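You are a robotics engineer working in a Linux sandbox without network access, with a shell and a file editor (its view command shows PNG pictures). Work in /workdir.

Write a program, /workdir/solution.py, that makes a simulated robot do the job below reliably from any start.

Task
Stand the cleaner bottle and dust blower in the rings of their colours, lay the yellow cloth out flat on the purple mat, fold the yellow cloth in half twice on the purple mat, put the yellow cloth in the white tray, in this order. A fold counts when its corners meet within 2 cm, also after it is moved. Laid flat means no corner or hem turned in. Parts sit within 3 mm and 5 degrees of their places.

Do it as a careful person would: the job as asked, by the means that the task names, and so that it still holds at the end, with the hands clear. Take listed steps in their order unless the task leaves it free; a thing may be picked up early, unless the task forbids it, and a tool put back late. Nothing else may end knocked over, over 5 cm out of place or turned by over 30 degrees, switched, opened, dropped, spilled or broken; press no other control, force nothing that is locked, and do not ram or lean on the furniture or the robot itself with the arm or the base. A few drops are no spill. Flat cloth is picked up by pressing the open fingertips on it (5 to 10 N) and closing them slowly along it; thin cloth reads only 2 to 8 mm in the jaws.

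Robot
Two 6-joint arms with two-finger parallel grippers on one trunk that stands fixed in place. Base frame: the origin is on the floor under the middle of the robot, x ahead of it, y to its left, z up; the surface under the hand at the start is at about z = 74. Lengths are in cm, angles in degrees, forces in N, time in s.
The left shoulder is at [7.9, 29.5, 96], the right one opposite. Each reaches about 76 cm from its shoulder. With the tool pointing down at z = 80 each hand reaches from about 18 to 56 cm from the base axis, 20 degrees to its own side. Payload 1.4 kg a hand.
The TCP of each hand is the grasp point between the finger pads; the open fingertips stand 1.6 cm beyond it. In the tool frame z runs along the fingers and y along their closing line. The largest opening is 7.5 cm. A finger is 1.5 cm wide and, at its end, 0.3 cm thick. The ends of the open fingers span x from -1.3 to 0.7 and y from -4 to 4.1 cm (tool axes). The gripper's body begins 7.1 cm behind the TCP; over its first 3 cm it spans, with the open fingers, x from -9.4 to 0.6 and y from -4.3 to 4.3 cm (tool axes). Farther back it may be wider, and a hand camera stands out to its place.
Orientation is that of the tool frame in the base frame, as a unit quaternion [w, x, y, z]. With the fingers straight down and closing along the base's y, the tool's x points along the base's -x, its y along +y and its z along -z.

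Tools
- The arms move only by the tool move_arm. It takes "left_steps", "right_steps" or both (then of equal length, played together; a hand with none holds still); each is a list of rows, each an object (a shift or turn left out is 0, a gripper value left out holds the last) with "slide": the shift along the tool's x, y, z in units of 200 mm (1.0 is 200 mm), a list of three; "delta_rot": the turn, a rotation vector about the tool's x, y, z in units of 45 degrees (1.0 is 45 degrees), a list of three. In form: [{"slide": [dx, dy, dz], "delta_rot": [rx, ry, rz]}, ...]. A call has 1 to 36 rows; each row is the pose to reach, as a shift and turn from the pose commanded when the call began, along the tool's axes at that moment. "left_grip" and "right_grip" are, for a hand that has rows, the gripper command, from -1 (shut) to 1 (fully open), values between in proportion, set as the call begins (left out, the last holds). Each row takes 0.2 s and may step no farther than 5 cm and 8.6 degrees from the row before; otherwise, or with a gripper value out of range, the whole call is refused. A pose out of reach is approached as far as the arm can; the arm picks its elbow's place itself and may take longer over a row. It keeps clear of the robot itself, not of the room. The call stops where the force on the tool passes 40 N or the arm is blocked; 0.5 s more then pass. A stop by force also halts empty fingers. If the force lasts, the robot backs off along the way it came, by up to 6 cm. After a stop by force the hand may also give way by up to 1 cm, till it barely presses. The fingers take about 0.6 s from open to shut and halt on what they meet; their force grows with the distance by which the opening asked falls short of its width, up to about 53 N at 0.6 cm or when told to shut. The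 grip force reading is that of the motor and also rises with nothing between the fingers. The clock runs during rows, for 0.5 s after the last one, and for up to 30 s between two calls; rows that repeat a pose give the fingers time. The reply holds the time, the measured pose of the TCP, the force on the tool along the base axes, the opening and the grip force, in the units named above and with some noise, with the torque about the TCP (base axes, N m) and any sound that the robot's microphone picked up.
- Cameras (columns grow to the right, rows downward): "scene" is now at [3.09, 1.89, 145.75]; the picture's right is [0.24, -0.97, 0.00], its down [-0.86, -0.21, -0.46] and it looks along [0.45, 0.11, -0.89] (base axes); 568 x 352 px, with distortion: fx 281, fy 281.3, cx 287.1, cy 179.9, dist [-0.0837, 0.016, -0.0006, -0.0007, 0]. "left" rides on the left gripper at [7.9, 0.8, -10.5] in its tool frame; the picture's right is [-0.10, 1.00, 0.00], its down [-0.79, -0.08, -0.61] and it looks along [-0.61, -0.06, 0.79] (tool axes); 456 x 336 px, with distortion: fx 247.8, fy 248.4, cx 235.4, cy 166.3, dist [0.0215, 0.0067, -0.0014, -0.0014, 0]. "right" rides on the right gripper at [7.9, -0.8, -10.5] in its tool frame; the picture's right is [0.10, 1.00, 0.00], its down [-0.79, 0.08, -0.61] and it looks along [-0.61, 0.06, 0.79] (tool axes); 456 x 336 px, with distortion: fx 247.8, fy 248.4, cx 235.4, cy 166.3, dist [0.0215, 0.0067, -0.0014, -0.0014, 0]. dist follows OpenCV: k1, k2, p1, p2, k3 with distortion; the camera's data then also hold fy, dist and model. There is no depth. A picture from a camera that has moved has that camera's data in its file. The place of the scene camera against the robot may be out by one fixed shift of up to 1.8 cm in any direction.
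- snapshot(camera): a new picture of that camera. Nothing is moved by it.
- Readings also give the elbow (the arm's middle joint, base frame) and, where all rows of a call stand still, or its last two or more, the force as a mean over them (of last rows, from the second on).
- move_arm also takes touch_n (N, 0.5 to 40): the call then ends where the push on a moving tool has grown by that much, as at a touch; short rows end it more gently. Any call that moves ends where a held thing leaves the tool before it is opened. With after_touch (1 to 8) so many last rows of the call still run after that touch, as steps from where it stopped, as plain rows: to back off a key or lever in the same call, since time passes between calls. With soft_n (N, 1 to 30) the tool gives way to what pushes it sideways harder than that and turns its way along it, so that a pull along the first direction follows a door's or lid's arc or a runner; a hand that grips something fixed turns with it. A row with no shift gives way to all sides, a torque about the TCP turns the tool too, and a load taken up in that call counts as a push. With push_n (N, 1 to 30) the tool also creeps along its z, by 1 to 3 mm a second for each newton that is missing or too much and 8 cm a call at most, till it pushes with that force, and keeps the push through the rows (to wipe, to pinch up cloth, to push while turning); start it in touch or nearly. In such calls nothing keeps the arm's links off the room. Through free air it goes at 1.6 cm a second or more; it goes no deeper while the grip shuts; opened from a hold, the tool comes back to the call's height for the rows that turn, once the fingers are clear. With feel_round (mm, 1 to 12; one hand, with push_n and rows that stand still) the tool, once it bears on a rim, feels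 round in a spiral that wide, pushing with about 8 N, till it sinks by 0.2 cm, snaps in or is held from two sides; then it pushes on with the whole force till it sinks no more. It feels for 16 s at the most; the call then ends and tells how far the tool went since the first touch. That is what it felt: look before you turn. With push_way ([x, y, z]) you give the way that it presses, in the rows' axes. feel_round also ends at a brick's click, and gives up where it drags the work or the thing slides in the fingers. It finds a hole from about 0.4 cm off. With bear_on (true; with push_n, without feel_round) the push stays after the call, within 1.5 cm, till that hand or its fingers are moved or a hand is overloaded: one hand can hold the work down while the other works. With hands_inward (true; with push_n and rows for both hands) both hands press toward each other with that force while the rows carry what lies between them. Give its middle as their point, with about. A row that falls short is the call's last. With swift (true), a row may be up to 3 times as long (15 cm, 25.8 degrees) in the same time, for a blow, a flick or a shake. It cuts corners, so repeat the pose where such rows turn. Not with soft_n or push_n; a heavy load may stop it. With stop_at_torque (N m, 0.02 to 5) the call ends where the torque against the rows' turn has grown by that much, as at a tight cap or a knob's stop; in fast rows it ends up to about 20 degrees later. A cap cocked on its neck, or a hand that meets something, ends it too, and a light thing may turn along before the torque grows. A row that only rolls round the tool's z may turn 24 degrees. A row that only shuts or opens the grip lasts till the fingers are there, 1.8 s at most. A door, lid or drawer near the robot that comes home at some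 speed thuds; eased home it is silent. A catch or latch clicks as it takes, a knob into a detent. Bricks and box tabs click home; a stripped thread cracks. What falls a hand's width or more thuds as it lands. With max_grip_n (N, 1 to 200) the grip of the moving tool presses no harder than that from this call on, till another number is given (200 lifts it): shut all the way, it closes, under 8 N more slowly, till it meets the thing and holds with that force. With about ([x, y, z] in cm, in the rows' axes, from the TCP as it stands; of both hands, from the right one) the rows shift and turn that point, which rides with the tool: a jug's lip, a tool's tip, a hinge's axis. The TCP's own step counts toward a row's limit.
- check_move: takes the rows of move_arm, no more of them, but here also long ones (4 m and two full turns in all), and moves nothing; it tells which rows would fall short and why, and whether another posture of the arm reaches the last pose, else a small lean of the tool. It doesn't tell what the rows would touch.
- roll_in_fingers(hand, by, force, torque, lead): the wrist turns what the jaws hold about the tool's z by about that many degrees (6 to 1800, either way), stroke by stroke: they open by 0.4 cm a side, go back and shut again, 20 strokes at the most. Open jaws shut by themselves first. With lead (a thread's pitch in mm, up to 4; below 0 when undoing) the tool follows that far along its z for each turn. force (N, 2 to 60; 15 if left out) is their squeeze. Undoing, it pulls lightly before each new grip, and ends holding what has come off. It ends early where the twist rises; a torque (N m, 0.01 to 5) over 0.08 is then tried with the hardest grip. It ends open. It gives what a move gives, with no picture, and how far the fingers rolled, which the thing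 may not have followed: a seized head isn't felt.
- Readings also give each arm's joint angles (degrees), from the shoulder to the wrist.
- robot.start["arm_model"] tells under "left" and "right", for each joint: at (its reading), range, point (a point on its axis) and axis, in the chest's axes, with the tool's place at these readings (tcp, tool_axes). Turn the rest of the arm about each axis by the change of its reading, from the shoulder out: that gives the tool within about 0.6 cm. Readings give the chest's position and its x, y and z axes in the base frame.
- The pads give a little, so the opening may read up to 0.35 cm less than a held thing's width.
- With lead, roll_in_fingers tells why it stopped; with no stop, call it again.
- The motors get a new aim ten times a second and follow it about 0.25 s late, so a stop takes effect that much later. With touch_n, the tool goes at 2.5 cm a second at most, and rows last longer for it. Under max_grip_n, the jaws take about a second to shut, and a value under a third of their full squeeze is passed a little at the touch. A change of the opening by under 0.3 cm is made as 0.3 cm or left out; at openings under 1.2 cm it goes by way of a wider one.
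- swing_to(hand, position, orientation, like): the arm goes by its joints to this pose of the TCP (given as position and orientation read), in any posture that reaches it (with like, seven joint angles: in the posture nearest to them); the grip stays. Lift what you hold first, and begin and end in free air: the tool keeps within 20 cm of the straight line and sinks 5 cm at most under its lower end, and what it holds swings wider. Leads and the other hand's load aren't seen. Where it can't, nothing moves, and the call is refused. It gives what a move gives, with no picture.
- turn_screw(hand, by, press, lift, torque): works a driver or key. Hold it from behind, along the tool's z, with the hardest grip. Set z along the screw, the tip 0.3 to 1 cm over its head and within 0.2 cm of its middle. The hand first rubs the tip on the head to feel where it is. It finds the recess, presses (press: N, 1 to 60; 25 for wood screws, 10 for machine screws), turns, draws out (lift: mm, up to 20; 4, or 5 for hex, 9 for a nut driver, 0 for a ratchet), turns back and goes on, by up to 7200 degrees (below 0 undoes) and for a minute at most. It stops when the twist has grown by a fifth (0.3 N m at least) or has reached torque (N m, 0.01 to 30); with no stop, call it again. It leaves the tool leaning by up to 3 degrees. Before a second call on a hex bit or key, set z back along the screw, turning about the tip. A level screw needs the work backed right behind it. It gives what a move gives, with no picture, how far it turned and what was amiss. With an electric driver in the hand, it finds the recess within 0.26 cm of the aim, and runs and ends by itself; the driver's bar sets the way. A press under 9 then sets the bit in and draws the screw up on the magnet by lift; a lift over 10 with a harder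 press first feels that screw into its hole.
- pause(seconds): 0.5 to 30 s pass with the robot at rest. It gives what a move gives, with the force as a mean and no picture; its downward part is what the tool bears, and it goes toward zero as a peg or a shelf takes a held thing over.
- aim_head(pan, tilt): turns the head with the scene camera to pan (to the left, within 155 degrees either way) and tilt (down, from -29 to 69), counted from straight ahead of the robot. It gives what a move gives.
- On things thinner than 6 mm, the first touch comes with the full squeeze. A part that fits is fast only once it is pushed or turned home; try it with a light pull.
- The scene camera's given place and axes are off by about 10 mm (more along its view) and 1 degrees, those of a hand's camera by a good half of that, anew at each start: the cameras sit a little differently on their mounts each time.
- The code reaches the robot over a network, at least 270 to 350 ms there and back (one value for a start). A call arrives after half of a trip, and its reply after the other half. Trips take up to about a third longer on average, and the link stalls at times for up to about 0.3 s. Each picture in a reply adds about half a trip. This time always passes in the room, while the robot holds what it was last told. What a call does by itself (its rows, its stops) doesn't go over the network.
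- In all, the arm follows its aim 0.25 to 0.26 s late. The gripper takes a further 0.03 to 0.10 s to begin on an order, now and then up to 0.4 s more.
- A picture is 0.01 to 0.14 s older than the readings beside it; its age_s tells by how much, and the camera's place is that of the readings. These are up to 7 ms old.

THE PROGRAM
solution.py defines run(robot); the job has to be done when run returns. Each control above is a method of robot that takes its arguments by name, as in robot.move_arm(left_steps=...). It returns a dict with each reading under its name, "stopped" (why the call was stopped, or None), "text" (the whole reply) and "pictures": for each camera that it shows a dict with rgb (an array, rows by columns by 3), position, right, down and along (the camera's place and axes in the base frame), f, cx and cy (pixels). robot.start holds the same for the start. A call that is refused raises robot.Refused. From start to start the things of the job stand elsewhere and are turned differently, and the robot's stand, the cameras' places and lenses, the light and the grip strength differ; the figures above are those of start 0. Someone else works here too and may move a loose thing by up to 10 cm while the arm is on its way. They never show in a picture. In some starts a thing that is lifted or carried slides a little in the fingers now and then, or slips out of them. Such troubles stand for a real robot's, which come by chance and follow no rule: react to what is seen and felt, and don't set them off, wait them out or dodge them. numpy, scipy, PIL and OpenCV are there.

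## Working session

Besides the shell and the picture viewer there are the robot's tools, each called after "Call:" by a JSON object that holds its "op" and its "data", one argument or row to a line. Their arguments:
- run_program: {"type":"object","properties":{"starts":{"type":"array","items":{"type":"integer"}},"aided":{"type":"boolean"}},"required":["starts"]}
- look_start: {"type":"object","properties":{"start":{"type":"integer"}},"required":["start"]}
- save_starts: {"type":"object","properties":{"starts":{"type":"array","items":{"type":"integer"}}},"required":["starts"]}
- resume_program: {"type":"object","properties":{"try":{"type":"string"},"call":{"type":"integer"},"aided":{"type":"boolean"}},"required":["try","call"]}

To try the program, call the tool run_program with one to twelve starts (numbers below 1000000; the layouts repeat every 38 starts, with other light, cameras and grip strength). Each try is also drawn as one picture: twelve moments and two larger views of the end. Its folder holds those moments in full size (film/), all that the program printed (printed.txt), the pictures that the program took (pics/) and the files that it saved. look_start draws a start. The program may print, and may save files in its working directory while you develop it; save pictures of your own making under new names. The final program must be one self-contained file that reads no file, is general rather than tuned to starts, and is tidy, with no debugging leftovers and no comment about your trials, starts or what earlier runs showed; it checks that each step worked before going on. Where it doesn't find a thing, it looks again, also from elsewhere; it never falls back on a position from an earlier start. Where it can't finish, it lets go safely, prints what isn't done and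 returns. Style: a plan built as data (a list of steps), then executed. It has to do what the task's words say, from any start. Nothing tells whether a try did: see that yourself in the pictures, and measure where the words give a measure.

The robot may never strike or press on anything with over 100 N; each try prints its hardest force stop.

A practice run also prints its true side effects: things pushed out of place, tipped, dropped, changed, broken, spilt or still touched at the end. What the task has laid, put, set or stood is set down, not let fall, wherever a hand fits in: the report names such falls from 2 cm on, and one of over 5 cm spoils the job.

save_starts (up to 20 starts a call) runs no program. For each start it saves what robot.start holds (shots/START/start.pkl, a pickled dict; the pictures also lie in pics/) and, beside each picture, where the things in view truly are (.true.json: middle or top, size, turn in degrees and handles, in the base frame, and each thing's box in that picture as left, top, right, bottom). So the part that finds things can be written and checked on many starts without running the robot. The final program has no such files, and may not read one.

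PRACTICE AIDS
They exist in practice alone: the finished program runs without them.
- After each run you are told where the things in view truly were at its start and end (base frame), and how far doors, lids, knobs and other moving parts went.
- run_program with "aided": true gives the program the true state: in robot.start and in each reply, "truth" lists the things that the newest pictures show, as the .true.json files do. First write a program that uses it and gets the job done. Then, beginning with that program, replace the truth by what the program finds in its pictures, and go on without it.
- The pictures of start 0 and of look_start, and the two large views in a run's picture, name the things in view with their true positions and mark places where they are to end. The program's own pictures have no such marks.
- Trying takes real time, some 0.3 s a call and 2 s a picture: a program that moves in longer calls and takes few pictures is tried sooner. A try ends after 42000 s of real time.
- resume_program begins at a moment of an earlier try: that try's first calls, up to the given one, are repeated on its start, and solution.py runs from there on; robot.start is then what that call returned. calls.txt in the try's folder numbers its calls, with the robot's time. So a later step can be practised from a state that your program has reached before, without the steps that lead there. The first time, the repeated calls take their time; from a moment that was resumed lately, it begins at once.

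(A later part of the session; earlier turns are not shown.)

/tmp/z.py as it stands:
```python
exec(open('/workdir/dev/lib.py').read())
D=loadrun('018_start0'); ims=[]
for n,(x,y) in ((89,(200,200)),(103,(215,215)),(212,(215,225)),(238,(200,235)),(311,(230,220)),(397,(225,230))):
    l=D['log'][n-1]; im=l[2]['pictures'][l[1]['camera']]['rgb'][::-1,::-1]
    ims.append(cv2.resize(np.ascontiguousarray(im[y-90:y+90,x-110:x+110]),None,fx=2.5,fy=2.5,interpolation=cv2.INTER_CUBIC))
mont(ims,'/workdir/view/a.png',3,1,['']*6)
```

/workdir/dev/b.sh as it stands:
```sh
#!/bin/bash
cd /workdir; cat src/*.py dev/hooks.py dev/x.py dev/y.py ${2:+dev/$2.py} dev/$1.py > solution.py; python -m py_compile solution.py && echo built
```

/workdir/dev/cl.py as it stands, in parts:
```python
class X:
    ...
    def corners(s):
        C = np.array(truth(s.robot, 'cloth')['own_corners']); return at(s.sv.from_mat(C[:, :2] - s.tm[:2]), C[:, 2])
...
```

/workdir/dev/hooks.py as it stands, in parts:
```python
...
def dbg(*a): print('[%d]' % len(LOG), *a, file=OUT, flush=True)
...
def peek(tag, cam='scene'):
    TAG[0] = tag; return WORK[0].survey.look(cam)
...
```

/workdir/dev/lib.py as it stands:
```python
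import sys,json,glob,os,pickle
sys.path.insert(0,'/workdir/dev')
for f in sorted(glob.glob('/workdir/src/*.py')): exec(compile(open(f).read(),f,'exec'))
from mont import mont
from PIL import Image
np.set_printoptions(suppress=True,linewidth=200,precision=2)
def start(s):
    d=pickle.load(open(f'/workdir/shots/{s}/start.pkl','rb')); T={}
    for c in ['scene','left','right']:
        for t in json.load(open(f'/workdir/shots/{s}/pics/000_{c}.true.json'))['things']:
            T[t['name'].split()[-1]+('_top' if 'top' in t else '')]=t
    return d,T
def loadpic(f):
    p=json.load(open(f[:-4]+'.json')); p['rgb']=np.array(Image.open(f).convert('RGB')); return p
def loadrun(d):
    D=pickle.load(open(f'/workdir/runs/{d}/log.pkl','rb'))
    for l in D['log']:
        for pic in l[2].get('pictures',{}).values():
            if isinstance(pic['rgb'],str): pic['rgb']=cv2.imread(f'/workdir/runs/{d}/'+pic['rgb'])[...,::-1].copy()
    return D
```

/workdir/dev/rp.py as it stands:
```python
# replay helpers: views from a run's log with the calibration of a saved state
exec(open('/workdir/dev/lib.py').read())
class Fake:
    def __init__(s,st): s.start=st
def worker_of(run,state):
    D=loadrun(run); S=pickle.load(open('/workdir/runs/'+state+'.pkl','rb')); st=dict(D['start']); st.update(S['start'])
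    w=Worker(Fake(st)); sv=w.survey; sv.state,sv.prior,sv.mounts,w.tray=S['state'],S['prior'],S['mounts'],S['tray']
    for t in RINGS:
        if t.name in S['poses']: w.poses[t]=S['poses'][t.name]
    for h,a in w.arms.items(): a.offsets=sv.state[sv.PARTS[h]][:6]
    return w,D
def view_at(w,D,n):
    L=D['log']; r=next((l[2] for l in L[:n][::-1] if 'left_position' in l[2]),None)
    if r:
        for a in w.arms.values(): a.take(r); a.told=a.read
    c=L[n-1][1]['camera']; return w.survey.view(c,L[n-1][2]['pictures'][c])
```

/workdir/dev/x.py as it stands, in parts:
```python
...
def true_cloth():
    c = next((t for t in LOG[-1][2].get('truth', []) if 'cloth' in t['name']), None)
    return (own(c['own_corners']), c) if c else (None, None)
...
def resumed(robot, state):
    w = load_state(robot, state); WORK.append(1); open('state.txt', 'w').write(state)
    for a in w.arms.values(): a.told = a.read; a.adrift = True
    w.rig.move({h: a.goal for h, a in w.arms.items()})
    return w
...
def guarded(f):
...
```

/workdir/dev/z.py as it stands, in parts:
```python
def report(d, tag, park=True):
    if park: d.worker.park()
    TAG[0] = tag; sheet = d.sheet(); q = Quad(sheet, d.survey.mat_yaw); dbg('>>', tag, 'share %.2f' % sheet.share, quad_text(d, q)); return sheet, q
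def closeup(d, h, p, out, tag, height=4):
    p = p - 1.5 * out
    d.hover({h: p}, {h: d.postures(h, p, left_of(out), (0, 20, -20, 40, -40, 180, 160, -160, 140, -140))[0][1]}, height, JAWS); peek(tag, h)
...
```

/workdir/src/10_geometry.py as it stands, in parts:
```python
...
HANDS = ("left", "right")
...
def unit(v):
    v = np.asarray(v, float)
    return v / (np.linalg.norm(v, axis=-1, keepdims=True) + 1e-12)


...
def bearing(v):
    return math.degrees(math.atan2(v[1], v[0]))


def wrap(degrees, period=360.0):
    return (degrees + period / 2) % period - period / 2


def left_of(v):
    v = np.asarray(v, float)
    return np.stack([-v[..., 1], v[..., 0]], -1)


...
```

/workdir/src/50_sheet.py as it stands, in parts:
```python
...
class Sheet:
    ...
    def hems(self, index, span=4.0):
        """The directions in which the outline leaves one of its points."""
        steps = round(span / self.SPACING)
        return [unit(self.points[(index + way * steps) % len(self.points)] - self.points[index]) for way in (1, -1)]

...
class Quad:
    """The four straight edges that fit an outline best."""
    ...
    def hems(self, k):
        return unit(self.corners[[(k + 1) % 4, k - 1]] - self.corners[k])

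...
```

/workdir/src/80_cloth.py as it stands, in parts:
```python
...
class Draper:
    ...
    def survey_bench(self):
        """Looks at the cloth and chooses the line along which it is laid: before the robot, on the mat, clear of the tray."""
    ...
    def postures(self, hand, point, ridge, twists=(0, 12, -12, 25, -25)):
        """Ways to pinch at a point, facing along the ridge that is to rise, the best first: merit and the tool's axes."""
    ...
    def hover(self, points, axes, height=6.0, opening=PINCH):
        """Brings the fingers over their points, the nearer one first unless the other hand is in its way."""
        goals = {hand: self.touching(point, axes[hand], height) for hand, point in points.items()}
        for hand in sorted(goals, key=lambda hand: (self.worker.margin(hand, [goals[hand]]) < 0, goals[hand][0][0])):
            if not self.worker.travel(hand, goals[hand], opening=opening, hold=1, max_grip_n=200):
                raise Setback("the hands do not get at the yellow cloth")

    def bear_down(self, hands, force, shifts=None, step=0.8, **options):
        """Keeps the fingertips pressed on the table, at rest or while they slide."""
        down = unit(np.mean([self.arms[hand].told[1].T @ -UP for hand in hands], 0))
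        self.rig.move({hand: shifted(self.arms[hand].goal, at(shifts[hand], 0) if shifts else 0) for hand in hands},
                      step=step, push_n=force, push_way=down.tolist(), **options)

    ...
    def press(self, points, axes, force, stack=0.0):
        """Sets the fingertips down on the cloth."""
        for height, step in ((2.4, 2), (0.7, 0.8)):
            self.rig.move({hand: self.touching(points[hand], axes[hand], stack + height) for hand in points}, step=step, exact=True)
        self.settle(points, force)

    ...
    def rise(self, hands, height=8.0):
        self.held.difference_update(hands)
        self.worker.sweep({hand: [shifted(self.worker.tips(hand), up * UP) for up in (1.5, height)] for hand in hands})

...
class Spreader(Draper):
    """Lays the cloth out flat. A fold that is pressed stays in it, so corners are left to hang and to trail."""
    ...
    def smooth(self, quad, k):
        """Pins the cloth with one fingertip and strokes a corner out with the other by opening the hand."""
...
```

```bash
cd /workdir && for s in 0 4 6 10 11 15 16 18 19 20 22; do echo "--- s$s"; grep -E "== FLAT|== rough1|== FOLD|== TRAY|layers|misses|held|scooped|SETBACK|TROUBLE" runs/120_start$s/dbg.txt | awk '/== FLAT/{p=1} p' | cut -c1-170 | head -24; done
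```

```text
--- s0
[240] == FLAT t=511 t=511 open 1.00 top 1.0 (60.3 -15.6 0.1) (24.9 -12.2 0.5) (28.0 22.9 0.3) (63.4 19.8 1.0) sides [35.5 35.3 35.5 35.5]
[250]    held left gap 0.22 +[37.8 15.6] -[37.7 16.5] right gap 0.23 +[15.8 37.3] -[16.3 37.9]
[257] == rough1 max 1.62  L 1.62 (-1.6 -0.3 0.2) R 0.87 (-0.5 0.3 0.6)
[259]    misses L 1.40 R 1.54
[273] == rough1 max 1.22  L 1.04 (-0.8 -0.6 0.3) R 1.22 (1.1 -0.0 0.6)
[275]    misses L 0.80 R -0.40
[293] == rough1 max 1.22  L 0.73 (-0.3 -0.5 0.5) R 1.22 (1.1 -0.0 0.6)
[295]    misses L 0.50 R -0.45
[313] == rough1 max 1.17  L 0.62 (0.0 -0.4 0.5) R 1.17 (1.0 0.1 0.6)
[315]    misses L 0.25 R -0.40
[317] == FOLD1 max 1.17  L 0.62 (0.0 -0.4 0.5) R 1.17 (1.0 0.1 0.6)
[325]    layers right gap 0.56
[332]    layers left gap 0.43
[333]    held left gap 0.43 +[23.  23.1] -[22.9 22.2] right gap 0.55 +[16.2 16.2] -[16.3 16.2]
[340] == FOLD2 max 1.69 (0.0 0.1 1.1) (0.1 -0.7 0.7) (0.2 -0.3 0.5) (-0.3 0.8 0.1)
[349]    scooped gap 0.25 tips in 3.3 h 0.9
[356] == TRAY True max 2.24 (1.2 0.4 1.5) (-0.7 -0.6 1.2) (-0.6 -0.5 1.0) (0.1 0.6 0.5) t=766
--- s4
[212] == FLAT t=492 t=492 open 0.98 top 1.4 (60.7 -14.2 1.0) (25.6 -14.5 0.9) (25.2 20.8 0.3) (60.5 20.9 0.1) sides [35.1 35.3 35.3 35.1]
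[222]    held left gap 0.27 +[38.  15.8] -[36.6 12.7] right gap 0.20 +[16.  37.6] -[16.  37.3]
[229] == rough1 max 2.19  L 2.19 (0.1 2.2 0.0) R 1.57 (-0.3 1.1 1.1)
[231]    misses L 0.70 R 0.05
[244] == rough1 max 2.19  L 2.19 (0.3 2.2 0.0) R 1.57 (-0.3 1.1 1.1)
[246]    misses L 0.45 R 0.15
[259] == rough1 max 2.36  L 2.36 (0.6 2.3 0.0) R 1.68 (0.0 1.1 1.3)
[261]    misses L 0.15 R 0.10
[263] == FOLD1 max 2.36  L 2.36 (0.6 2.3 0.0) R 1.68 (0.0 1.1 1.3)
[271]    layers right gap 0.2
[278]    layers left gap 0.75
[279]    held left gap 0.75 +[21.8 20.8] -[23.1 21.4] right gap 0.20 +[16.4 15.3] -[17.9 15. ]
[286] == FOLD2 max 18.82 (-9.1 2.7 0.7) (-5.8 0.2 0.2) (5.2 -4.0 0.1) (9.6 1.0 0.1)
[286]   !! SETBACK the yellow cloth does not lie folded twice on the mat lying<lying<fold_twice<g
[547] == FLAT t=1254 t=1254 open 1.00 top 1.2 (29.0 -13.4 0.2) (30.6 21.7 1.2) (65.8 20.4 0.7) (64.3 -14.7 0.8) sides [35.1 35.2 35.1 35.3]
--- s6
[375] == FLAT t=931 t=931 open 0.99 top 1.0 (59.9 18.3 0.6) (25.1 17.5 1.0) (25.4 -17.6 0.2) (60.6 -16.6 0.5) sides [34.8 35.1 35.2 34.9]
[385]    held left gap 0.26 +[15.6 37.5] -[15.6 37.4] right gap 0.26 +[37.3 16.1] -[35.6 13. ]
[392] == rough1 max 1.52  L 1.52 (-0.1 -0.8 1.3) R 1.35 (-1.1 -0.7 0.3)
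[394]    misses L 1.52 R 0.70
[408] == rough1 max 1.91  L 1.91 (1.3 -0.8 1.2) R 1.27 (-0.9 -0.8 0.4)
[410]    misses L -0.15 R 0.15
[412] == FOLD1 max 1.91  L 1.91 (1.3 -0.8 1.2) R 1.27 (-0.9 -0.8 0.4)
[420]    layers right gap 0.26
[427]    layers left gap 0.19
[428]    held left gap 0.19 +[23.  21.6] -[22.7 22.3] right gap 0.22 +[16.9 15.4] -[15.8 15. ]
[435] == FOLD2 max 2.82 (-0.5 -0.3 2.6) (-0.7 0.9 2.0) (0.9 0.9 1.1) (0.3 -1.5 0.8)
[444]    scooped gap 0.35 tips in 3.3 h 0.8
[451] == TRAY True max 2.44 (0.2 0.6 2.0) (-0.4 -0.8 1.9) (0.6 1.2 1.2) (-0.4 -1.0 0.5) t=1111
--- s10
[177] == FLAT t=382 t=382 open 0.98 top 1.9 (59.8 -17.0 1.9) (59.8 16.9 1.6) (24.8 17.5 0.1) (25.3 -17.9 0.1) sides [33.9 35.  35.4 34.6]
[187]    held left gap 0.22 +[36.8 14.1] -[14.1 37. ] right gap 0.22 +[15.4 36.2] -[37.3 16.6]
[194] == rough1 max 2.11  L 2.11 (2.1 0.3 0.0) R 0.92 (0.8 0.4 0.0)
[196]    misses L 1.01 R 1.68
[210] == rough1 max 2.62  L 2.62 (2.2 1.4 0.0) R 1.53 (-1.2 1.0 0.0)
[212]    misses L 2.05 R -0.20
[231] == rough1 max 1.03  L 0.81 (-0.3 -0.8 0.1) R 1.03 (0.9 -0.4 0.3)
[233]    misses L 0.35 R -0.30
[235] == FOLD1 max 1.03  L 0.81 (-0.3 -0.8 0.1) R 1.03 (0.9 -0.4 0.3)
[243]    layers right gap 0.3
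[245]   !! SETBACK the yellow cloth is not where it was seen edge_offset<edge_near<pinch_layers<g
[276]    STOPPED stopped in row 2 (right hand): the held thing left the tool; the commanded pose is now the measured one
[377] == FLAT t=868 t=868 open 0.98 top 1.3 (27.4 -17.3 1.3) (61.5 -15.6 1.3) (60.0 19.1 0.1) (24.9 17.7 0.1) sides [34.1 34.8 35.1 35.2]
[387]    held left gap 0.24 +[36.9 15.7] -[37.7 16.1] right gap 0.24 +[14.8 37.3] -[16.7 37.9]
[394] == rough1 max 1.68  L 1.07 (1.1 -0.0 0.1) R 1.68 (-1.1 0.2 1.3)
[396]    misses L 1.51 R 1.20
[410] == rough1 max 1.32  L 0.45 (0.2 0.4 0.0) R 1.32 (0.1 -0.2 1.3)
[412]    misses L 0.35 R 0.40
[427] == rough1 max 1.57  L 0.54 (0.0 -0.5 0.2) R 1.57 (0.7 -0.2 1.4)
[429]    misses L 0.30 R 0.05
[431] == FOLD1 max 1.57  L 0.54 (0.0 -0.5 0.2) R 1.57 (0.7 -0.2 1.4)
[439]    layers right gap 0.46
[441]   !! SETBACK the yellow cloth is not where it was seen edge_offset<edge_near<pinch_layers<g
--- s11
[330] == FLAT t=678 t=678 open 1.00 top 1.5 (61.1 18.9 0.4) (61.6 -16.5 0.7) (26.5 -16.9 0.7) (26.0 17.9 1.5) sides [35.4 35.1 34.8 35.1]
[340]    held left gap 0.25 +[12.5 36.6] -[37.8 15.9] right gap 0.22 +[37. 16.] -[16.2 36.8]
[347] == rough1 max 2.42  L 2.42 (-1.8 -1.0 1.3) R 1.64 (-1.5 -0.2 0.6)
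[349]    misses L 1.36 R 1.83
[363] == rough1 max 2.39  L 2.39 (-0.9 -1.8 1.2) R 1.63 (1.1 -1.0 0.6)
[365]    misses L 0.80 R -0.10
[379] == rough1 max 2.14  L 2.14 (-0.3 -1.7 1.3) R 1.79 (1.3 -1.0 0.7)
[381]    misses L 0.40 R -0.50
[399] == rough1 max 2.14  L 2.14 (-0.1 -1.7 1.3) R 1.54 (1.1 -0.9 0.6)
[401]    misses L 0.30 R -0.25
[403] == FOLD1 max 2.14  L 2.14 (-0.1 -1.7 1.3) R 1.54 (1.1 -0.9 0.6)
[411]    layers right gap 0.25
[418]    layers left gap 0.22
[419]    held left gap 0.22 +[23. 22.] -[22.6 22.1] right gap 0.25 +[16.2 14.5] -[16.  16.9]
[426] == FOLD2 max 5.98 (3.1 -1.5 1.0) (-1.5 -0.0 0.4) (0.1 -0.6 0.1) (-1.7 2.0 0.1)
[435]    scooped gap 0.31 tips in 3.3 h 0.9
[442] == TRAY True max 5.37 (1.2 -2.7 1.6) (-0.9 1.0 0.8) (-0.3 -0.6 0.5) (-0.0 2.4 0.5) t=927
--- s15
[329] == FLAT t=677 t=677 open 0.99 top 0.6 (59.5 -19.2 0.6) (60.9 16.0 0.1) (25.5 16.8 0.1) (24.5 -18.4 0.1) sides [35.2 35.4 35.2 35. ]
[339]    held left gap 0.25 +[37.5 16.1] -[16.  37.7] right gap 0.22 +[15.4 37.3] -[37.6 16.5]
[346] == rough1 max 0.86  L 0.64 (0.6 -0.1 0.0) R 0.86 (0.8 -0.2 0.0)
[348]    misses L 1.68 R 1.68
[362] == rough1 max 0.41  L 0.41 (-0.1 -0.3 0.2) R 0.22 (-0.1 0.2 0.1)
[364]    misses L 0.50 R 0.25
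[379] == rough1 max 0.62  L 0.46 (-0.2 -0.4 0.1) R 0.62 (0.6 -0.2 0.2)
[381]    misses L 0.35 R -0.30
[383] == FOLD1 max 0.62  L 0.46 (-0.2 -0.4 0.1) R 0.62 (0.6 -0.2 0.2)
[391]    layers right gap 0.21
[398]    layers left gap 0.43
[399]    held left gap 0.43 +[22.9 22.9] -[22.4 22.1] right gap 0.21 +[16.5 16.7] -[16.1 16.5]
[406] == FOLD2 max 3.43 (1.8 -0.2 0.6) (0.5 -0.2 0.4) (-1.6 0.1 0.2) (-0.8 0.3 0.1)
[406]   !! SETBACK the yellow cloth does not lie folded twice on the mat lying<lying<fold_twice<g
[453]   !! SETBACK the yellow cloth did not come along carry<trail<g<g
[464]   !! SETBACK the yellow cloth did not come along carry<trail<g<g
[555]    STOPPED stopped in row 3 (left hand): the held thing left the tool; the commanded pose is now the measured one
[582]    STOPPED stopped in row 2 (left hand): the held thing left the tool; the commanded pose is now the measured one
[618]   !! SETBACK the fingers came up empty pinch<g<take<take_heap
[774] == FLAT t=1811 t=1811 open 0.98 top 1.4 (27.3 -18.4 0.4) (62.7 -15.2 0.1) (59.3 19.8 0.6) (25.0 15.8 0.1) sides [35.6 35.2 34.5 34.3]
[784]    held left gap 0.24 +[36.2 12.2] -[37.9 15.4] right gap 0.18 +[16.1 36.9] -[15.8 36.5]
[791] == rough1 max 3.42  L 2.96 (1.8 2.3 0.0) R 3.42 (2.3 -2.5 0.3)
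[793]    misses L 1.25 R -1.35
[810] == rough1 max 3.12  L 2.52 (0.7 2.4 0.0) R 3.12 (1.8 -2.6 0.2)
--- s16
[242] == FLAT t=518 t=518 open 0.99 top 0.9 (60.9 -18.5 0.2) (64.8 16.5 0.1) (29.6 20.4 0.2) (26.0 -14.7 0.9) sides [35.2 35.4 35.3 35.1]
[252]    held left gap 0.20 +[38.  16.8] -[15.1 37.1] right gap 0.20 +[16.  37.7] -[37.8 16.2]
[259] == rough1 max 2.57  L 2.57 (-2.0 -1.4 0.9) R 1.98 (-0.3 1.9 0.6)
[261]    misses L -1.65 R 0.75
[276] == rough1 max 1.79  L 1.45 (-0.9 -1.0 0.6) R 1.79 (0.4 1.7 0.5)
[278]    misses L -0.50 R 0.00
[292] == rough1 max 1.71  L 0.93 (-0.6 -0.7 0.2) R 1.71 (0.4 1.6 0.5)
[294]    misses L -0.50 R 0.05
[309] == rough1 max 1.69  L 0.54 (-0.3 -0.5 0.0) R 1.69 (0.4 1.5 0.6)
[311]    misses L -0.55 R 0.10
[313] == FOLD1 max 1.69  L 0.54 (-0.3 -0.5 0.0) R 1.69 (0.4 1.5 0.6)
[321]    layers right gap 0.26
[328]    layers left gap 0.2
[329]    held left gap 0.20 +[22.8 22.6] -[22.6 21.3] right gap 0.26 +[16.1 16.2] -[16.5 15.2]
[336] == FOLD2 max 2.05 (-0.3 0.5 1.6) (-0.8 -0.5 0.5) (0.2 -0.4 0.1) (0.9 0.5 0.1)
[345]    scooped gap 0.33 tips in 3.3 h 0.7
[352] == TRAY True max 2.20 (0.6 0.9 1.9) (-0.7 0.5 0.9) (-0.2 -0.6 0.5) (0.3 -0.8 0.5) t=768
--- s18
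[215] == FLAT t=460 t=460 open 1.00 top 1.3 (61.5 21.9 0.1) (60.1 -13.6 0.1) (24.8 -12.5 0.1) (27.0 22.3 1.3) sides [35.5 35.3 34.9 34.5]
[225]    held left gap 0.21 +[15.9 37.8] -[37.8 15. ] right gap 0.24 +[37.5 15.9] -[16.1 36.4]
[232] == rough1 max 1.66  L 1.66 (0.0 -1.1 1.2) R 1.34 (1.3 0.3 0.0)
[234]    misses L 1.58 R 1.29
[248] == rough1 max 2.20  L 2.20 (1.3 -1.4 1.1) R 0.75 (0.3 -0.7 0.2)
[250]    misses L 0.30 R -0.15
[252] == FOLD1 max 2.20  L 2.20 (1.3 -1.4 1.1) R 0.75 (0.3 -0.7 0.2)
[260]    layers right gap 0.39
[267]    layers left gap 0.51
[268]    held left gap 0.51 +[22.9 21.1] -[22.6 22.4] right gap 0.39 +[16.6 15. ] -[16.  16.1]
[275] == FOLD2 max 3.18 (0.6 -0.6 0.8) (-0.4 -0.7 0.6) (-1.1 -0.6 0.1) (1.0 1.8 0.1)
[284]    scooped gap 0.18 tips in 3.1 h 1.0
[291] == TRAY True max 2.55 (-0.0 -0.4 2.9) (0.2 -0.1 2.8) (-0.4 0.1 2.7) (0.2 0.4 0.5) t=644
--- s19
[354] == FLAT t=771 t=771 open 1.00 top 1.3 (24.1 21.0 0.1) (59.6 22.1 0.1) (60.5 -13.5 0.3) (25.2 -13.7 1.3) sides [35.5 35.6 35.3 34.7]
[364]    held left gap 0.23 +[15.1 37.6] -[16.9 37.5] right gap 0.23 +[37.1 15.8] -[37.6 16.2]
[371] == rough1 max 3.89  L 3.89 (-3.6 -1.5 0.0) R 1.48 (0.1 -0.9 1.2)
[373]    misses L 3.41 R 1.09
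[386] == rough1 max 1.76  L 1.40 (-1.0 -1.0 0.0) R 1.76 (0.9 -0.2 1.5)
[388]    misses L 1.80 R 0.10
[402] == rough1 max 1.85  L 0.94 (-0.3 -0.9 0.0) R 1.85 (1.1 0.1 1.5)
[404]    misses L 0.50 R 0.00
[419] == rough1 max 1.85  L 0.86 (-0.2 -0.8 0.0) R 1.85 (1.1 0.1 1.5)
[421]    misses L 0.40 R 0.00
[423] == FOLD1 max 1.85  L 0.86 (-0.2 -0.8 0.0) R 1.85 (1.1 0.1 1.5)
[431]    layers right gap 0.23
[438]    layers left gap 0.49
[439]    held left gap 0.49 +[22.1 22.6] -[22.1 20.8] right gap 0.23 +[15.9 16.8] -[15.8 15. ]
[446] == FOLD2 max 1.96 (0.4 0.4 1.8) (-0.4 -0.7 0.3) (0.0 -0.5 0.2) (-0.0 0.8 0.1)
[455]    scooped gap 0.53 tips in 3.3 h 1.0
[462] == TRAY True max 2.08 (1.1 0.4 2.6) (-0.4 -0.4 1.4) (-0.4 -0.3 1.3) (-0.2 0.3 1.3) t=1014
--- s20
[216] == FLAT t=456 t=456 open 1.00 top 0.5 (62.8 -17.9 0.1) (61.5 17.3 0.1) (25.9 16.3 0.1) (27.1 -19.4 0.1) sides [35.2 35.6 35.7 35.7]
[226]    held left gap 0.22 +[37.9 16.3] -[13.9 36.8] right gap 0.20 +[16.4 37.8] -[37.7 15.9]
[233] == rough1 max 1.01  L 0.66 (-0.1 0.6 0.3) R 1.01 (-0.7 0.7 0.1)
[235]    misses L 0.70 R 1.87
[249] == rough1 max 0.30  L 0.22 (0.2 0.1 0.1) R 0.30 (0.1 0.2 0.2)
[251]    misses L 0.25 R 0.40
[266] == rough1 max 0.85  L 0.30 (-0.2 0.2 0.0) R 0.85 (-0.8 0.1 0.0)
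[268]    misses L 0.00 R -0.25
[270] == FOLD1 max 0.85  L 0.30 (-0.2 0.2 0.0) R 0.85 (-0.8 0.1 0.0)
[278]    layers right gap 0.44
[285]    layers left gap 0.24
[286]    held left gap 0.24 +[22.  21.9] -[22.  21.4] right gap 0.44 +[15.9 16.1] -[16.3 16.4]
[293] == FOLD2 max 1.03 (0.3 -0.1 0.7) (0.1 -0.4 0.4) (-0.4 -0.0 0.1) (-0.0 0.5 0.1)
[302]    scooped gap 0.32 tips in 3.4 h 0.9
[309] == TRAY True max 1.15 (0.3 -0.4 1.1) (-0.1 -0.5 0.8) (-0.3 0.3 0.6) (0.1 0.6 0.5) t=665
--- s22
[175] == FLAT t=380 t=380 open 0.99 top 0.8 (58.8 -16.4 0.1) (61.5 18.2 0.1) (26.1 21.7 0.1) (23.6 -13.4 0.7) sides [34.6 35.6 35.2 35.4]
[185]    held left gap 0.18 +[37.9 16.5] -[15.5 37.2] right gap 0.21 +[15.2 37. ] -[37.8 16.8]
[192] == rough1 max 5.10  L 4.00 (-2.5 -3.1 0.4) R 5.10 (4.0 -3.2 0.2)
[194]    misses L 0.70 R 4.80
[210] == rough1 max 3.54  L 3.45 (-2.3 -2.5 0.4) R 3.54 (2.6 -2.4 0.1)
[212]    misses L -0.70 R 2.50
[226] == rough1 max 3.24  L 3.24 (-2.3 -2.3 0.4) R 3.23 (-2.4 2.2 0.1)
[228]    misses L -0.75 R 1.40
[242] == rough1 max 2.63  L 2.63 (-2.0 -1.7 0.4) R 1.92 (-0.9 1.6 0.6)
[244]    misses L -0.90 R 0.30
[257] == rough1 max 1.66  L 1.64 (-1.1 -1.2 0.3) R 1.66 (-0.6 1.5 0.5)
[259]    misses L -0.40 R 0.05
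[261] == FOLD1 max 1.66  L 1.64 (-1.1 -1.2 0.3) R 1.66 (-0.6 1.5 0.5)
[269]    layers right gap 0.6
[271]   !! SETBACK the yellow cloth is not where it was seen edge_offset<edge_near<pinch_layers<g
[385] == FLAT t=875 t=875 open 0.98 top 1.1 (24.9 -14.4 0.3) (59.9 -16.5 1.1) (62.1 18.3 0.1) (26.9 20.5 0.9) sides [35.1 34.9 35.2 34.9]
[395]    held left gap 0.16 +[37.  15.2] -[37.6 16.3] right gap 0.21 +[15.2 37.2] -[16.3 37.5]
[402] == rough1 max 4.54  L 2.10 (-0.1 1.7 1.2) R 4.54 (-4.0 2.1 0.2)
[404]    misses L 0.70 R 4.93
[420] == rough1 max 2.40  L 1.27 (0.1 0.6 1.1) R 2.40 (-1.9 1.4 0.3)
[422]    misses L 0.76 R 1.53
[436] == rough1 max 1.88  L 1.28 (0.6 0.5 1.0) R 1.88 (-1.3 1.3 0.5)
[438]    misses L -0.15 R 1.00
[453] == rough1 max 1.10  L 1.10 (0.6 0.2 0.9) R 1.02 (-0.2 0.9 0.5)
```

```bash
cd /workdir && cat dev/tv.py dev/z.py && python - <<'E'
import pickle
L=pickle.load(open('runs/120_start20/log.pkl','rb'))
for l in L['log'][::-1]:
    if l[0]=='snapshot':
        for t in l[2]['truth']:
            if 'cloth' in t['name']: print(t)
        break
E
```

```text
# usage: tv.py [xscale] [ccols] run[:n,n] ... [tags]: rectified top views (scene) and hand pictures
exec(open('/workdir/dev/rp.py').read())
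scale=1;cols=6;MARK=False;W=24;runs=[];filt=[];K=6.5
for a in sys.argv[1:]:
    if a[0]=='x' and a[1] in '.0123': scale=float(a[1:])
    elif a[0]=='c' and a[1:].isdigit(): cols=int(a[1:])
    elif a=='mark': MARK=True
    elif a[0]=='w' and a[1:].isdigit(): W=int(a[1:])
    elif '_start' in a: runs.append(a)
    else: filt.append(a)
ims=[];labs=[]
for spec in runs:
    run,_,ns=spec.partition(':'); p=f'/workdir/runs/{run}/state.txt'
    w,D=worker_of(run,open(p).read() if os.path.exists(p) else run+'/stood'); L=D['log']
    for tag,n in D['extra']:
        c=L[n-1][1]['camera']
        if ns:
            if str(n) not in ns.split(','): continue
        elif filt and not any((f==tag+':'+c or f==tag or (f.endswith('*') and tag.startswith(f[:-1])) or f==':'+c) for f in filt): continue
        v=view_at(w,D,n); N=int(48*K*scale)
        if c=='scene':
            R=turn([0,0,w.survey.mat_yaw])[:2,:2]; u=np.linspace(W,-W,N); g=np.stack(np.meshgrid(u,u,indexing='ij'),-1)@R.T+R@[46.5,0]+[0,0]
            yl=np.argwhere(v.colour('yellow'))[:,::-1]; P=v.on_plane(yl,w.table)[:,:2]; P=P[(np.abs(w.survey.to_mat(P))<[35,50]).all(1)]
            if len(P)>100: g=g-R@[46.5,0]+np.round((np.percentile(P,1,0)+np.percentile(P,99,0))/2)
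            im=cv2.remap(v.rgb,v.project(at(g,w.table+.2)).astype(np.float32),None,cv2.INTER_CUBIC)
            T=L[n-1][2].get('truth',[]); cl=next((t for t in T if 'cloth' in t['name']),None); tm=next((t for l in [D['start']]+[x[2] for x in L] for t in l.get('truth',[]) if 'mat' in t['name'] and 'top' in t),None)
            if MARK and cl:
                for C in np.array(cl['own_corners']):
                    p=at(C[:2]-tm['top'][:2]+w.survey.mat_middle,C[2]-74+w.table); xy=v.on_plane(v.project(p[None]),w.table+.2)[0,:2]; r,cc=(W-(xy-g.mean((0,1)))@R)/(2*W)*N
                    cv2.circle(im,(int(cc),int(r)),4,(255,0,0) if C[2]>74.25 else (0,0,255),1)
        else: im=cv2.resize(np.ascontiguousarray(v.rgb[::-1,::-1][:,60:396]),(N,N),interpolation=cv2.INTER_AREA)
        im=np.clip(im*(215/max(np.percentile(im[...,0],95),60)),0,255).astype(np.uint8)
        ims.append(im); labs.append(f'{run.replace("_start"," s")} {n} {tag}')
mont(ims,'/workdir/view/a.png',cols,1,labs)
def report(d, tag, park=True):
    if park: d.worker.park()
    TAG[0] = tag; sheet = d.sheet(); q = Quad(sheet, d.survey.mat_yaw); dbg('>>', tag, 'share %.2f' % sheet.share, quad_text(d, q)); return sheet, q
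def closeup(d, h, p, out, tag, height=4):
    p = p - 1.5 * out
    d.hover({h: p}, {h: d.postures(h, p, left_of(out), (0, 20, -20, 40, -40, 180, 160, -160, 140, -140))[0][1]}, height, JAWS); peek(tag, h)
def sideview(d, ahead, aside, tag):
    p = d.spot(ahead, aside - 3)
    d.hover({'right': p}, {'right': facing(d.survey.mat_yaw + 90, 32)}, 4.5, JAWS); peek(tag, 'right')
def zhold(d, sheet, m):
    ends = [sheet.extreme(heading(d.survey.mat_yaw + w)) for w in (135, -135)]
    n = round(m / sheet.SPACING); N = len(sheet.points)
    edge = {h: sheet.points[(k - SIGN[h] * n) % N] for h, k in zip(HANDS, ends)}
    left = unit(edge['left'] - edge['right'])
    points = {h: edge[h] - 1.5 * s * left for h, s in SIGN.items()}
    axes = {h: facing(bearing(-s * left), 8) for h, s in SIGN.items()}
    d.hover(points, axes, 4, GATHER); d.pinch(points, axes, (FIRM, FIRM))
    apart = d.apart(); span = min(apart + 2, SIDE - 2.5); L = SIDE - m; Y = (-90, 90)
    d.carry_pair([(d.middle()[0] + 6, 0, 12, apart, 0), (58, 0, L + 3, span, 0), (67, 0, L + 2, span, 0)], Y, hold=3)
    return span, L, Y
def zlay(d, sheet, m, h, b, tilt, low=2.2, look=True):
    span, L, Y = zhold(d, sheet, m); x = 62.5 - L + .55 * h
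    d.carry_pair([(66, 0, L - 1.5, span, 0), (62.5 - (L - h - 2.5), 0, h + 1, span, -tilt), (x, 0, h, span, -tilt)], Y, step=1.8)
    if look: peek('dragged', 'left')
    d.carry_pair([(x, 0, m - 0.5, span, -tilt), (x + b, 0, m - 4.5, span, -tilt), (x + b, 0, low, span, -tilt)], Y, step=1.2)
    if look: peek('down', 'left')
    d.rig.grip(HANDS, 3); d.worker.sweep({k: [shifted(d.worker.tips(k), at(heading(d.survey.mat_yaw) * tilt / 15, 2.5))] for k in HANDS})
    d.rise(HANDS)
def pull(d, quad, inset=1.85, side=1.85, extra=0):
    pair = NEAR; square = d.square_for(quad.tips, pair); A = heading(d.survey.mat_yaw); Lf = left_of(A)
    outward = unit(square - square.mean(0))[pair]
    points = quad.tips[pair] + inset * A + np.outer([-side, side], Lf); shifts = (square - quad.tips)[pair] + 0.5 * outward - extra * A
    ends = dict(zip(HANDS, points + shifts))
    merit, axes = d.pair_postures(ends, {hand: end - d.arms[hand].linkage.base for hand, end in ends.items()}, twists=(0, 25, -25, 50, -50))
    d.hover(dict(zip(HANDS, points)), axes, 5, 0); d.press(dict(zip(HANDS, points)), axes, 4, 0.3)
    along = unit(points[0] - points[1]); taut = np.outer(shifts @ along, along)
    for part in (taut, shifts - taut): d.slide(dict(zip(HANDS, part)))
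    d.rise(HANDS, 6)
{'name': 'yellow cloth', 'centre': [37.0, 42.5, 74.8], 'corners': [[45.8, 33.4, 74.6], [45.7, 50.9, 74.5], [28.4, 51.6, 75.0], [28.1, 34.1, 74.6]], 'top_z': 76.4, 'own_corners': [[28.9, 33.8, 74.8], [28.1, 34.1, 74.6], [28.2, 34.6, 74.5], [29.1, 34.2, 75.1]], 'lies_open': 0.26}
```

```bash
cd /workdir && for s in 0 4 6 7 10 11 15 16 18 19 20 22; do grep -B3 -A2 -E "\-\- smooth" runs/120_start$s/dbg.txt | grep -E "<|smooth|flat\?" | sed -e 's/sides.*blunt/blunt/' -e 's/ sides .*//' -e 's/mid.*//' | cut -c1-150 | sed "s/^/s$s /"; done | head -60
```

```text
grep: warning: stray \ before -
grep: warning: stray \ before -
grep: warning: stray \ before -
grep: warning: stray \ before -
grep: warning: stray \ before -
grep: warning: stray \ before -
grep: warning: stray \ before -
grep: warning: stray \ before -
grep: warning: stray \ before -
grep: warning: stray \ before -
grep: warning: stray \ before -
grep: warning: stray \ before -
```

```bash
cd /workdir && for s in 0 4 10 16 18 19 20 22; do echo s$s; awk '/== FLAT/{exit} 1' runs/120_start$s/dbg.txt | grep -E "<zed|<stretched|<smoothed|-- stretch|-- smooth|-- lay " | tail -6 | sed -e 's/ sides .*//' | cut -c1-130; grep -m1 "flat? True" runs/120_start$s/dbg.txt | sed -e 's/.*ragged/ragged/'; done
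```

```text
s0
[199] -- stretch [3, 0] done t=434
[201]   <stretched> t=437 open 0.66 top 1.8 (48.5 -15.6 0.1) (24.7 -13.2 0.3) (27.9 21.7 0.5) (50.2 19.9 1.1)
[218] -- stretch [2, 1] done t=470
[220]   <stretched> t=474 open 0.66 top 1.6 (60.5 -15.5 0.1) (36.6 -12.3 0.3) (41.4 22.5 0.5) (63.7 19.9 1.0)
[238] -- stretch [3, 0] done t=507
[240]   <stretched> t=511 open 1.00 top 1.0 (60.3 -15.6 0.1) (24.9 -12.2 0.5) (28.0 22.9 0.3) (63.4 19.8 1.0)
ragged 0.5 blunt [0.4 0.3 0.3 0.2] mid [44.3 -0. ] yaw -4
s4
[185] -- lay (-1.00, 8.00, False) t=431
[193]   <zed> t=456 open 0.62 top 2.7 (61.2 -14.7 0.9) (37.4 -12.2 0.3) (40.5 21.1 0.1) (62.1 20.2 0.1)
[210] -- stretch [3, 0] done t=489
[212]   <stretched> t=492 open 0.98 top 1.4 (60.7 -14.2 1.0) (25.6 -14.5 0.9) (25.2 20.8 0.3) (60.5 20.9 0.1)
ragged 0.5 blunt [0.2 0.4 0.5 0.8] mid [43.1  0.3] yaw 2
s10
[148] -- lay (-1.00, 8.00, False) t=317
[156]   <zed> t=342 open 0.58 top 2.0 (60.3 -16.7 2.0) (60.1 16.9 1.6) (40.3 17.8 0.1) (39.6 -16.4 0.1)
[175] -- stretch [3, 0] done t=379
[177]   <stretched> t=382 open 0.98 top 1.9 (59.8 -17.0 1.9) (59.8 16.9 1.6) (24.8 17.5 0.1) (25.3 -17.9 0.1)
ragged 0.5 blunt [0.1 0.1 0.5 0.7] mid [43.4 -0.3] yaw -1
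s16
[201] -- stretch [2, 1] done t=434
[203]   <stretched> t=438 open 0.83 top 2.6 (59.9 -17.7 0.3) (64.2 14.8 0.1) (29.5 20.6 0.1) (33.3 -13.9 0.8)
[222] -- stretch [0, 1] done t=476
[225]   <stretched> t=485 open 0.96 top 1.8 (60.8 -18.5 0.4) (63.8 15.1 0.1) (28.5 19.7 0.1) (25.7 -15.6 0.9)
[240] -- stretch [2, 1] done t=514
[242]   <stretched> t=518 open 0.99 top 0.9 (60.9 -18.5 0.2) (64.8 16.5 0.1) (29.6 20.4 0.2) (26.0 -14.7 0.9)
ragged 0.8 blunt [0.6 0.4 0.3 0.3] mid [45.   0.6] yaw -7
s18
[173] -- stretch [3, 0] done t=376
[175]   <stretched> t=379 open 0.73 top 2.1 (46.3 25.3 0.1) (53.5 -8.9 0.1) (25.3 -14.0 0.1) (24.8 20.5 1.3)
[193] -- stretch [2, 1] done t=416
[195]   <stretched> t=420 open 0.94 top 2.7 (61.1 21.2 0.1) (62.7 -14.0 0.1) (27.3 -16.0 0.1) (30.7 17.6 1.3)
[212] -- stretch [2, 3] done t=452
[215]   <stretched> t=460 open 1.00 top 1.3 (61.5 21.9 0.1) (60.1 -13.6 0.1) (24.8 -12.5 0.1) (27.0 22.3 1.3)
ragged 0.9 blunt [0.3 0.5 0.3 1.2] mid [42.9  0.8] yaw -2
s19
[315]   <zed> t=698 open 0.59 top 2.8 (41.1 21.6 0.1) (62.0 20.2 0.1) (60.3 -14.6 0.4) (38.8 -11.3 1.3)
[333] -- stretch [3, 0] done t=733
[335]   <stretched> t=736 open 0.97 top 1.3 (24.0 21.3 0.1) (58.2 21.9 0.1) (59.3 -13.2 0.4) (24.3 -13.5 1.3)
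[335] -- stretch [2, 3] NOT REACHED t=736
[352] -- stretch [2, 1] done t=767
[354]   <stretched> t=771 open 1.00 top 1.3 (24.1 21.0 0.1) (59.6 22.1 0.1) (60.5 -13.5 0.3) (25.2 -13.7 1.3)
ragged 0.4 blunt [0.6 0.2 0.6 0.5] mid [42.6 -0.4] yaw 0
s20
[176] -- stretch [3, 0] done t=372
[178]   <stretched> t=376 open 0.80 top 2.7 (46.5 -25.2 0.1) (58.0 8.3 0.1) (25.5 16.7 0.1) (25.5 -18.8 0.2)
[193] -- stretch [2, 1] done t=407
[195]   <stretched> t=411 open 0.90 top 2.4 (62.1 -17.8 0.1) (62.2 17.1 0.1) (26.9 18.1 0.1) (32.3 -16.3 0.1)
[213] -- stretch [0, 1] done t=446
[216]   <stretched> t=456 open 1.00 top 0.5 (62.8 -17.9 0.1) (61.5 17.3 0.1) (25.9 16.3 0.1) (27.1 -19.4 0.1)
ragged 0.8 blunt [0.4 0.1 0.5 0.4] mid [44.  -0.8] yaw 2
s22
[150] -- lay (-1.00, 8.00, False) t=322
[158]   <zed> t=347 open 0.60 top 2.2 (59.5 -17.5 0.1) (63.4 17.3 0.1) (42.8 20.4 0.2) (39.1 -13.8 1.1)
[173] -- stretch [3, 0] done t=376
[175]   <stretched> t=380 open 0.99 top 0.8 (58.8 -16.4 0.1) (61.5 18.2 0.1) (26.1 21.7 0.1) (23.6 -13.4 0.7)
ragged 0.5 blunt [0.2 0.4 0.6 0.8] mid [42.4 -0.8] yaw -2
```

```bash
cd /workdir && cat > dev/e90.py <<'E'
def go(robot):
    w = resumed(robot, '120_start10/stood'); d = Spreader(w); q = Quad(d.survey_bench(), d.survey.mat_yaw)
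    for k in (1, 2):
        closeup(d, HANDS[k < 2], q.corners[k], -unit(q.hems(k).sum(0)), 'tip%d' % k)
    for k in (1, 2):
        d.smooth(q, k); closeup(d, HANDS[k < 2], q.corners[k], -unit(q.hems(k).sum(0)), 'smoothed%d' % k)
    report(d, 'after')
run = guarded(go)
E
bash dev/b.sh e90 z
```

```text
built
```

Call:
{"op": "resume_program", "data": {
  "try": "120_start10",
  "call": 177,
  "aided": true
}}

```text
start 10: the program ran to its end; ended at 434 s after 30 calls; force stops 0; side effects: none; picture: runs/121_start10/film.png
truly, at the start (base frame, cm): blue screen cleaner bottle middle [44.1, 12.5, 81.2], turned 177.0 degrees; red dust blower middle [30.5, 4.4, 80.4], turned -28.0 degrees; yellow cloth middle [37.2, -32.0, 75.9], its own corners [[34.8, -26.1, 74.1], [27.2, -32.1, 74.5], [42.1, -36.5, 74.1], [40.3, -25.6, 74.1]], 25% lying open; purple mat top [49.6, 3.6, 74.0], turned -90.0 degrees; white tray top [31.8, 41.9, 74.4], turned -90.0 degrees; white tray middle [35.6, 41.9, 75.8], turned -90.0 degrees; red-taped hard disk middle [32.6, 69.8, 79.6], turned -90.0 degrees; disk holder middle [32.6, 69.8, 75.6], turned -90.0 degrees
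truly, at the end (base frame, cm): blue screen cleaner bottle middle [48.1, 47.0, 81.6], turned -131.0 degrees; red dust blower middle [47.9, 37.0, 80.8], turned 37.0 degrees; yellow cloth middle [44.2, 0.0, 74.1], its own corners [[61.3, -17.4, 75.5], [61.1, 16.5, 75.4], [26.4, 17.6, 74.1], [26.5, -17.8, 74.1]], 97% lying open; purple mat top [49.6, 3.6, 74.0], turned -90.0 degrees; white tray top [31.8, 41.9, 74.4], turned -90.0 degrees; white tray middle [35.6, 41.9, 75.8], turned -90.0 degrees; red-taped hard disk middle [32.6, 69.8, 79.6], turned -90.0 degrees; disk holder middle [32.6, 69.8, 75.6], turned -90.0 degrees
```

```bash
cd /workdir; ls -d runs/121*; cut -c1-200 runs/121_start10/dbg.txt; python dev/tv.py x1.3 c3 mark 121_start10
```

```text
runs/121_start10
[2]   <survey_bench> t=384 open 0.98 top 1.9 (59.8 -17.0 1.9) (59.8 16.9 1.6) (24.8 17.5 0.1) (25.3 -17.9 0.1) sides [33.9 35.  35.4 34.6]
[15] -- smooth 1 done t=409
[26] -- smooth 2 done t=426
[30]   <after> t=433 open 0.97 top 1.5 (60.1 -17.1 1.5) (59.5 16.8 1.4) (24.8 17.5 0.1) (25.3 -17.9 0.1) sides [33.9 34.7 35.4 34.8]
[30] >> after share 0.98 ang [ 94.  84.  98. 103.] tipsides [34.8 33.8 34.7 35.1] sides [35.1 34.2 34.9 36.1] ragged 0.7 blunt [0.2 0.  0.5 0.8] mid [43.3 -0.3] yaw -0
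[30] == END t=433
```

View /workdir/view/a.png

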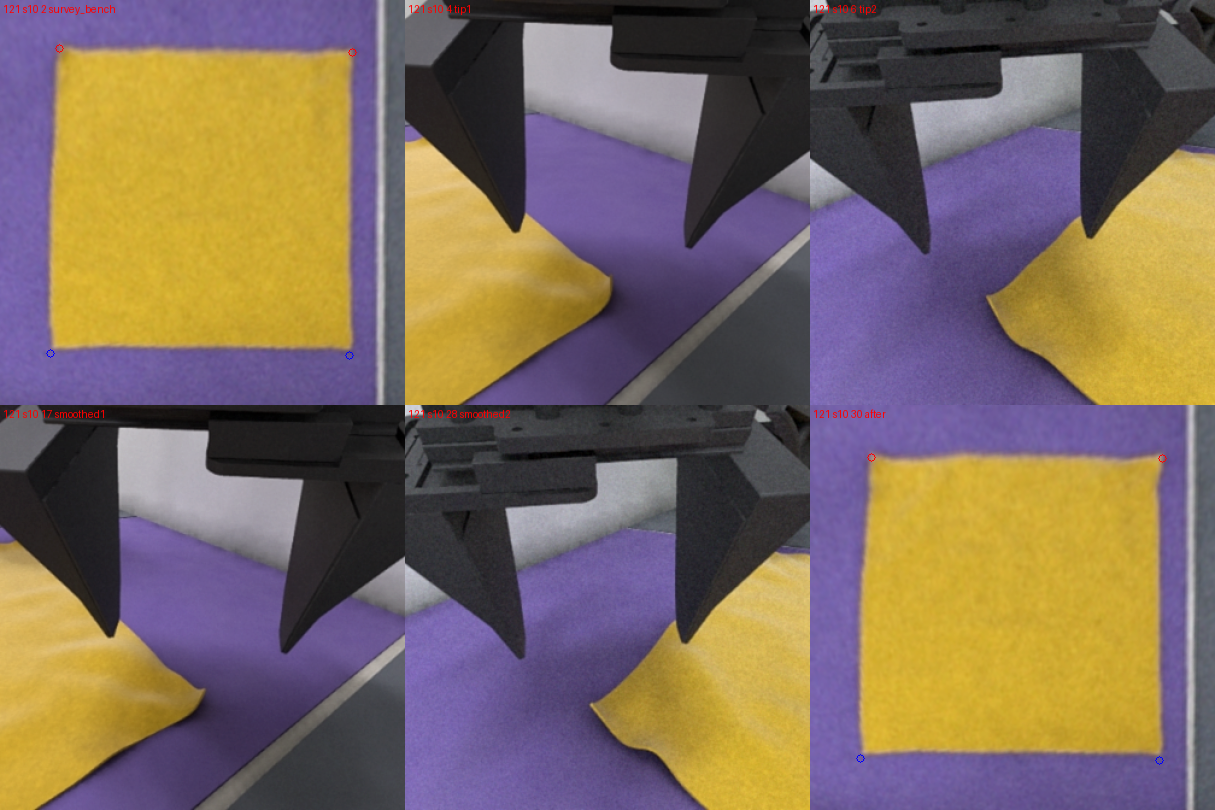

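```bash
cd /workdir && cat > dev/e91.py <<'E'
def tips_now(tag, cam):
    peek(tag, cam); C = true_cloth()[0]; dbg('   ', tag, ' '.join('(%.1f %.1f %.1f)' % tuple(p) for p in C)); return C
def arch(d, hand, tip, out, inside, span, close, force=5):
    merit, axes = d.postures(hand, tip - 3 * out, left_of(out), (0, 15, -15, 30, -30, 180, 165, -165, 150, -150))[0]
    way = unit(axes[:2, 1]) * np.sign(axes[:2, 1] @ out)
    p = tip - inside * out - span / 2 * way - 0.7 * np.clip(-8 * axes[2, 0], -1, 1) * axes[:2, 0]
    dbg('   arch lean %.0f way-out %.0f' % (math.degrees(math.acos(-axes[2, 2])), wrap(bearing(way) - bearing(out))))
    d.hover({hand: p}, {hand: axes}, 4, span); d.press({hand: p}, {hand: axes}, force); tips_now('pressed', hand)
    d.bear_down([hand], force, {hand: -close / 2 * way}, hold=3, opening=span - close); tips_now('arched', hand)
    d.bear_down([hand], force, {hand: close / 2 * way}, hold=3, opening=span)
    d.rise([hand], 4); return tips_now('let', hand)
def go(robot):
    w = resumed(robot, '120_start10/stood'); d = Spreader(w); q = Quad(d.survey_bench(), d.survey.mat_yaw); C = true_cloth()[0]
    out = -unit(q.hems(1).sum(0)); hand = 'right'
    for inside, force in ((0.0, 20), (1.2, 20), (2.4, 20)):
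        p = C[0, :2] - inside * out; axes = d.postures(hand, p, out, (0, 25, 50, -25))[0][1]
        d.hover({hand: p}, {hand: axes}, 4, 0); d.press({hand: p}, {hand: axes}, 6); d.bear_down([hand], force, hold=15); d.rise([hand], 4); tips_now('patted', hand)
    out = -unit(q.hems(2).sum(0))
    arch(d, 'left', C[1, :2] + 0.6 * out, out, 0.9, 6, 1.5)
    report(d, 'after')
run = guarded(go)
E
bash dev/b.sh e91 z
```

```text
built
```

Call:
{"op": "resume_program", "data": {
  "try": "120_start10",
  "call": 177,
  "aided": true
}}

```text
start 10: the program ran to its end; ended at 452 s after 40 calls; force stops 0; side effects: none; picture: runs/122_start10/film.png
truly, at the start (base frame, cm): blue screen cleaner bottle middle [44.1, 12.5, 81.2], turned 177.0 degrees; red dust blower middle [30.5, 4.4, 80.4], turned -28.0 degrees; yellow cloth middle [37.2, -32.0, 75.9], its own corners [[34.8, -26.1, 74.1], [27.2, -32.1, 74.5], [42.1, -36.5, 74.1], [40.3, -25.6, 74.1]], 25% lying open; purple mat top [49.6, 3.6, 74.0], turned -90.0 degrees; white tray top [31.8, 41.9, 74.4], turned -90.0 degrees; white tray middle [35.6, 41.9, 75.8], turned -90.0 degrees; red-taped hard disk middle [32.6, 69.8, 79.6], turned -90.0 degrees; disk holder middle [32.6, 69.8, 75.6], turned -90.0 degrees
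truly, at the end (base frame, cm): blue screen cleaner bottle middle [48.1, 47.0, 81.6], turned -131.0 degrees; red dust blower middle [47.9, 37.0, 80.8], turned 37.0 degrees; yellow cloth middle [44.4, 0.0, 74.1], its own corners [[61.2, -17.6, 75.7], [61.7, 16.7, 75.3], [26.7, 17.6, 74.1], [26.5, -17.7, 74.1]], 98% lying open; purple mat top [49.6, 3.6, 74.0], turned -90.0 degrees; white tray top [31.8, 41.9, 74.4], turned -90.0 degrees; white tray middle [35.6, 41.9, 75.8], turned -90.0 degrees; red-taped hard disk middle [32.6, 69.8, 79.6], turned -90.0 degrees; disk holder middle [32.6, 69.8, 75.6], turned -90.0 degrees
```

```bash
cd /workdir; cut -c1-200 runs/122_start10/dbg.txt; python dev/tv.py x1.1 c4 mark 122_start10
```

```text
[2]   <survey_bench> t=384 open 0.98 top 1.9 (59.8 -17.0 1.9) (59.8 16.9 1.6) (24.8 17.5 0.1) (25.3 -17.9 0.1) sides [33.9 35.  35.4 34.6]
[10]     patted (59.9 -17.2 1.7) (59.8 16.9 1.6) (24.8 17.5 0.1) (25.3 -17.9 0.1)
[18]     patted (59.9 -17.2 1.7) (59.8 16.9 1.6) (24.8 17.5 0.1) (25.3 -17.9 0.1)
[26]     patted (59.9 -17.3 1.7) (59.8 16.9 1.6) (24.8 17.5 0.1) (25.3 -17.9 0.1)
[26]    arch lean 16 way-out 0
[33]     pressed (59.9 -17.3 1.7) (60.1 17.4 0.6) (24.8 17.5 0.1) (25.3 -17.9 0.1)
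[35]     arched (60.0 -17.3 1.7) (59.6 16.8 0.5) (25.1 17.5 0.1) (25.3 -17.8 0.1)
[38]     let (60.0 -17.3 1.7) (60.1 17.0 1.3) (25.1 17.5 0.1) (25.3 -17.8 0.1)
[40]   <after> t=452 open 0.98 top 1.7 (60.0 -17.3 1.7) (60.1 17.0 1.3) (25.1 17.5 0.1) (25.3 -17.8 0.1) sides [34.3 35.  35.3 34.7]
[40] >> after share 0.99 ang [ 95.  96. 101. 103.] tipsides [35.  34.3 34.8 34.8] sides [34.9 35.  35.2 35.6] ragged 0.4 blunt [0.2 0.1 0.6 0.6] mid [43.4 -0.3] yaw -1
[40] == END t=452
```

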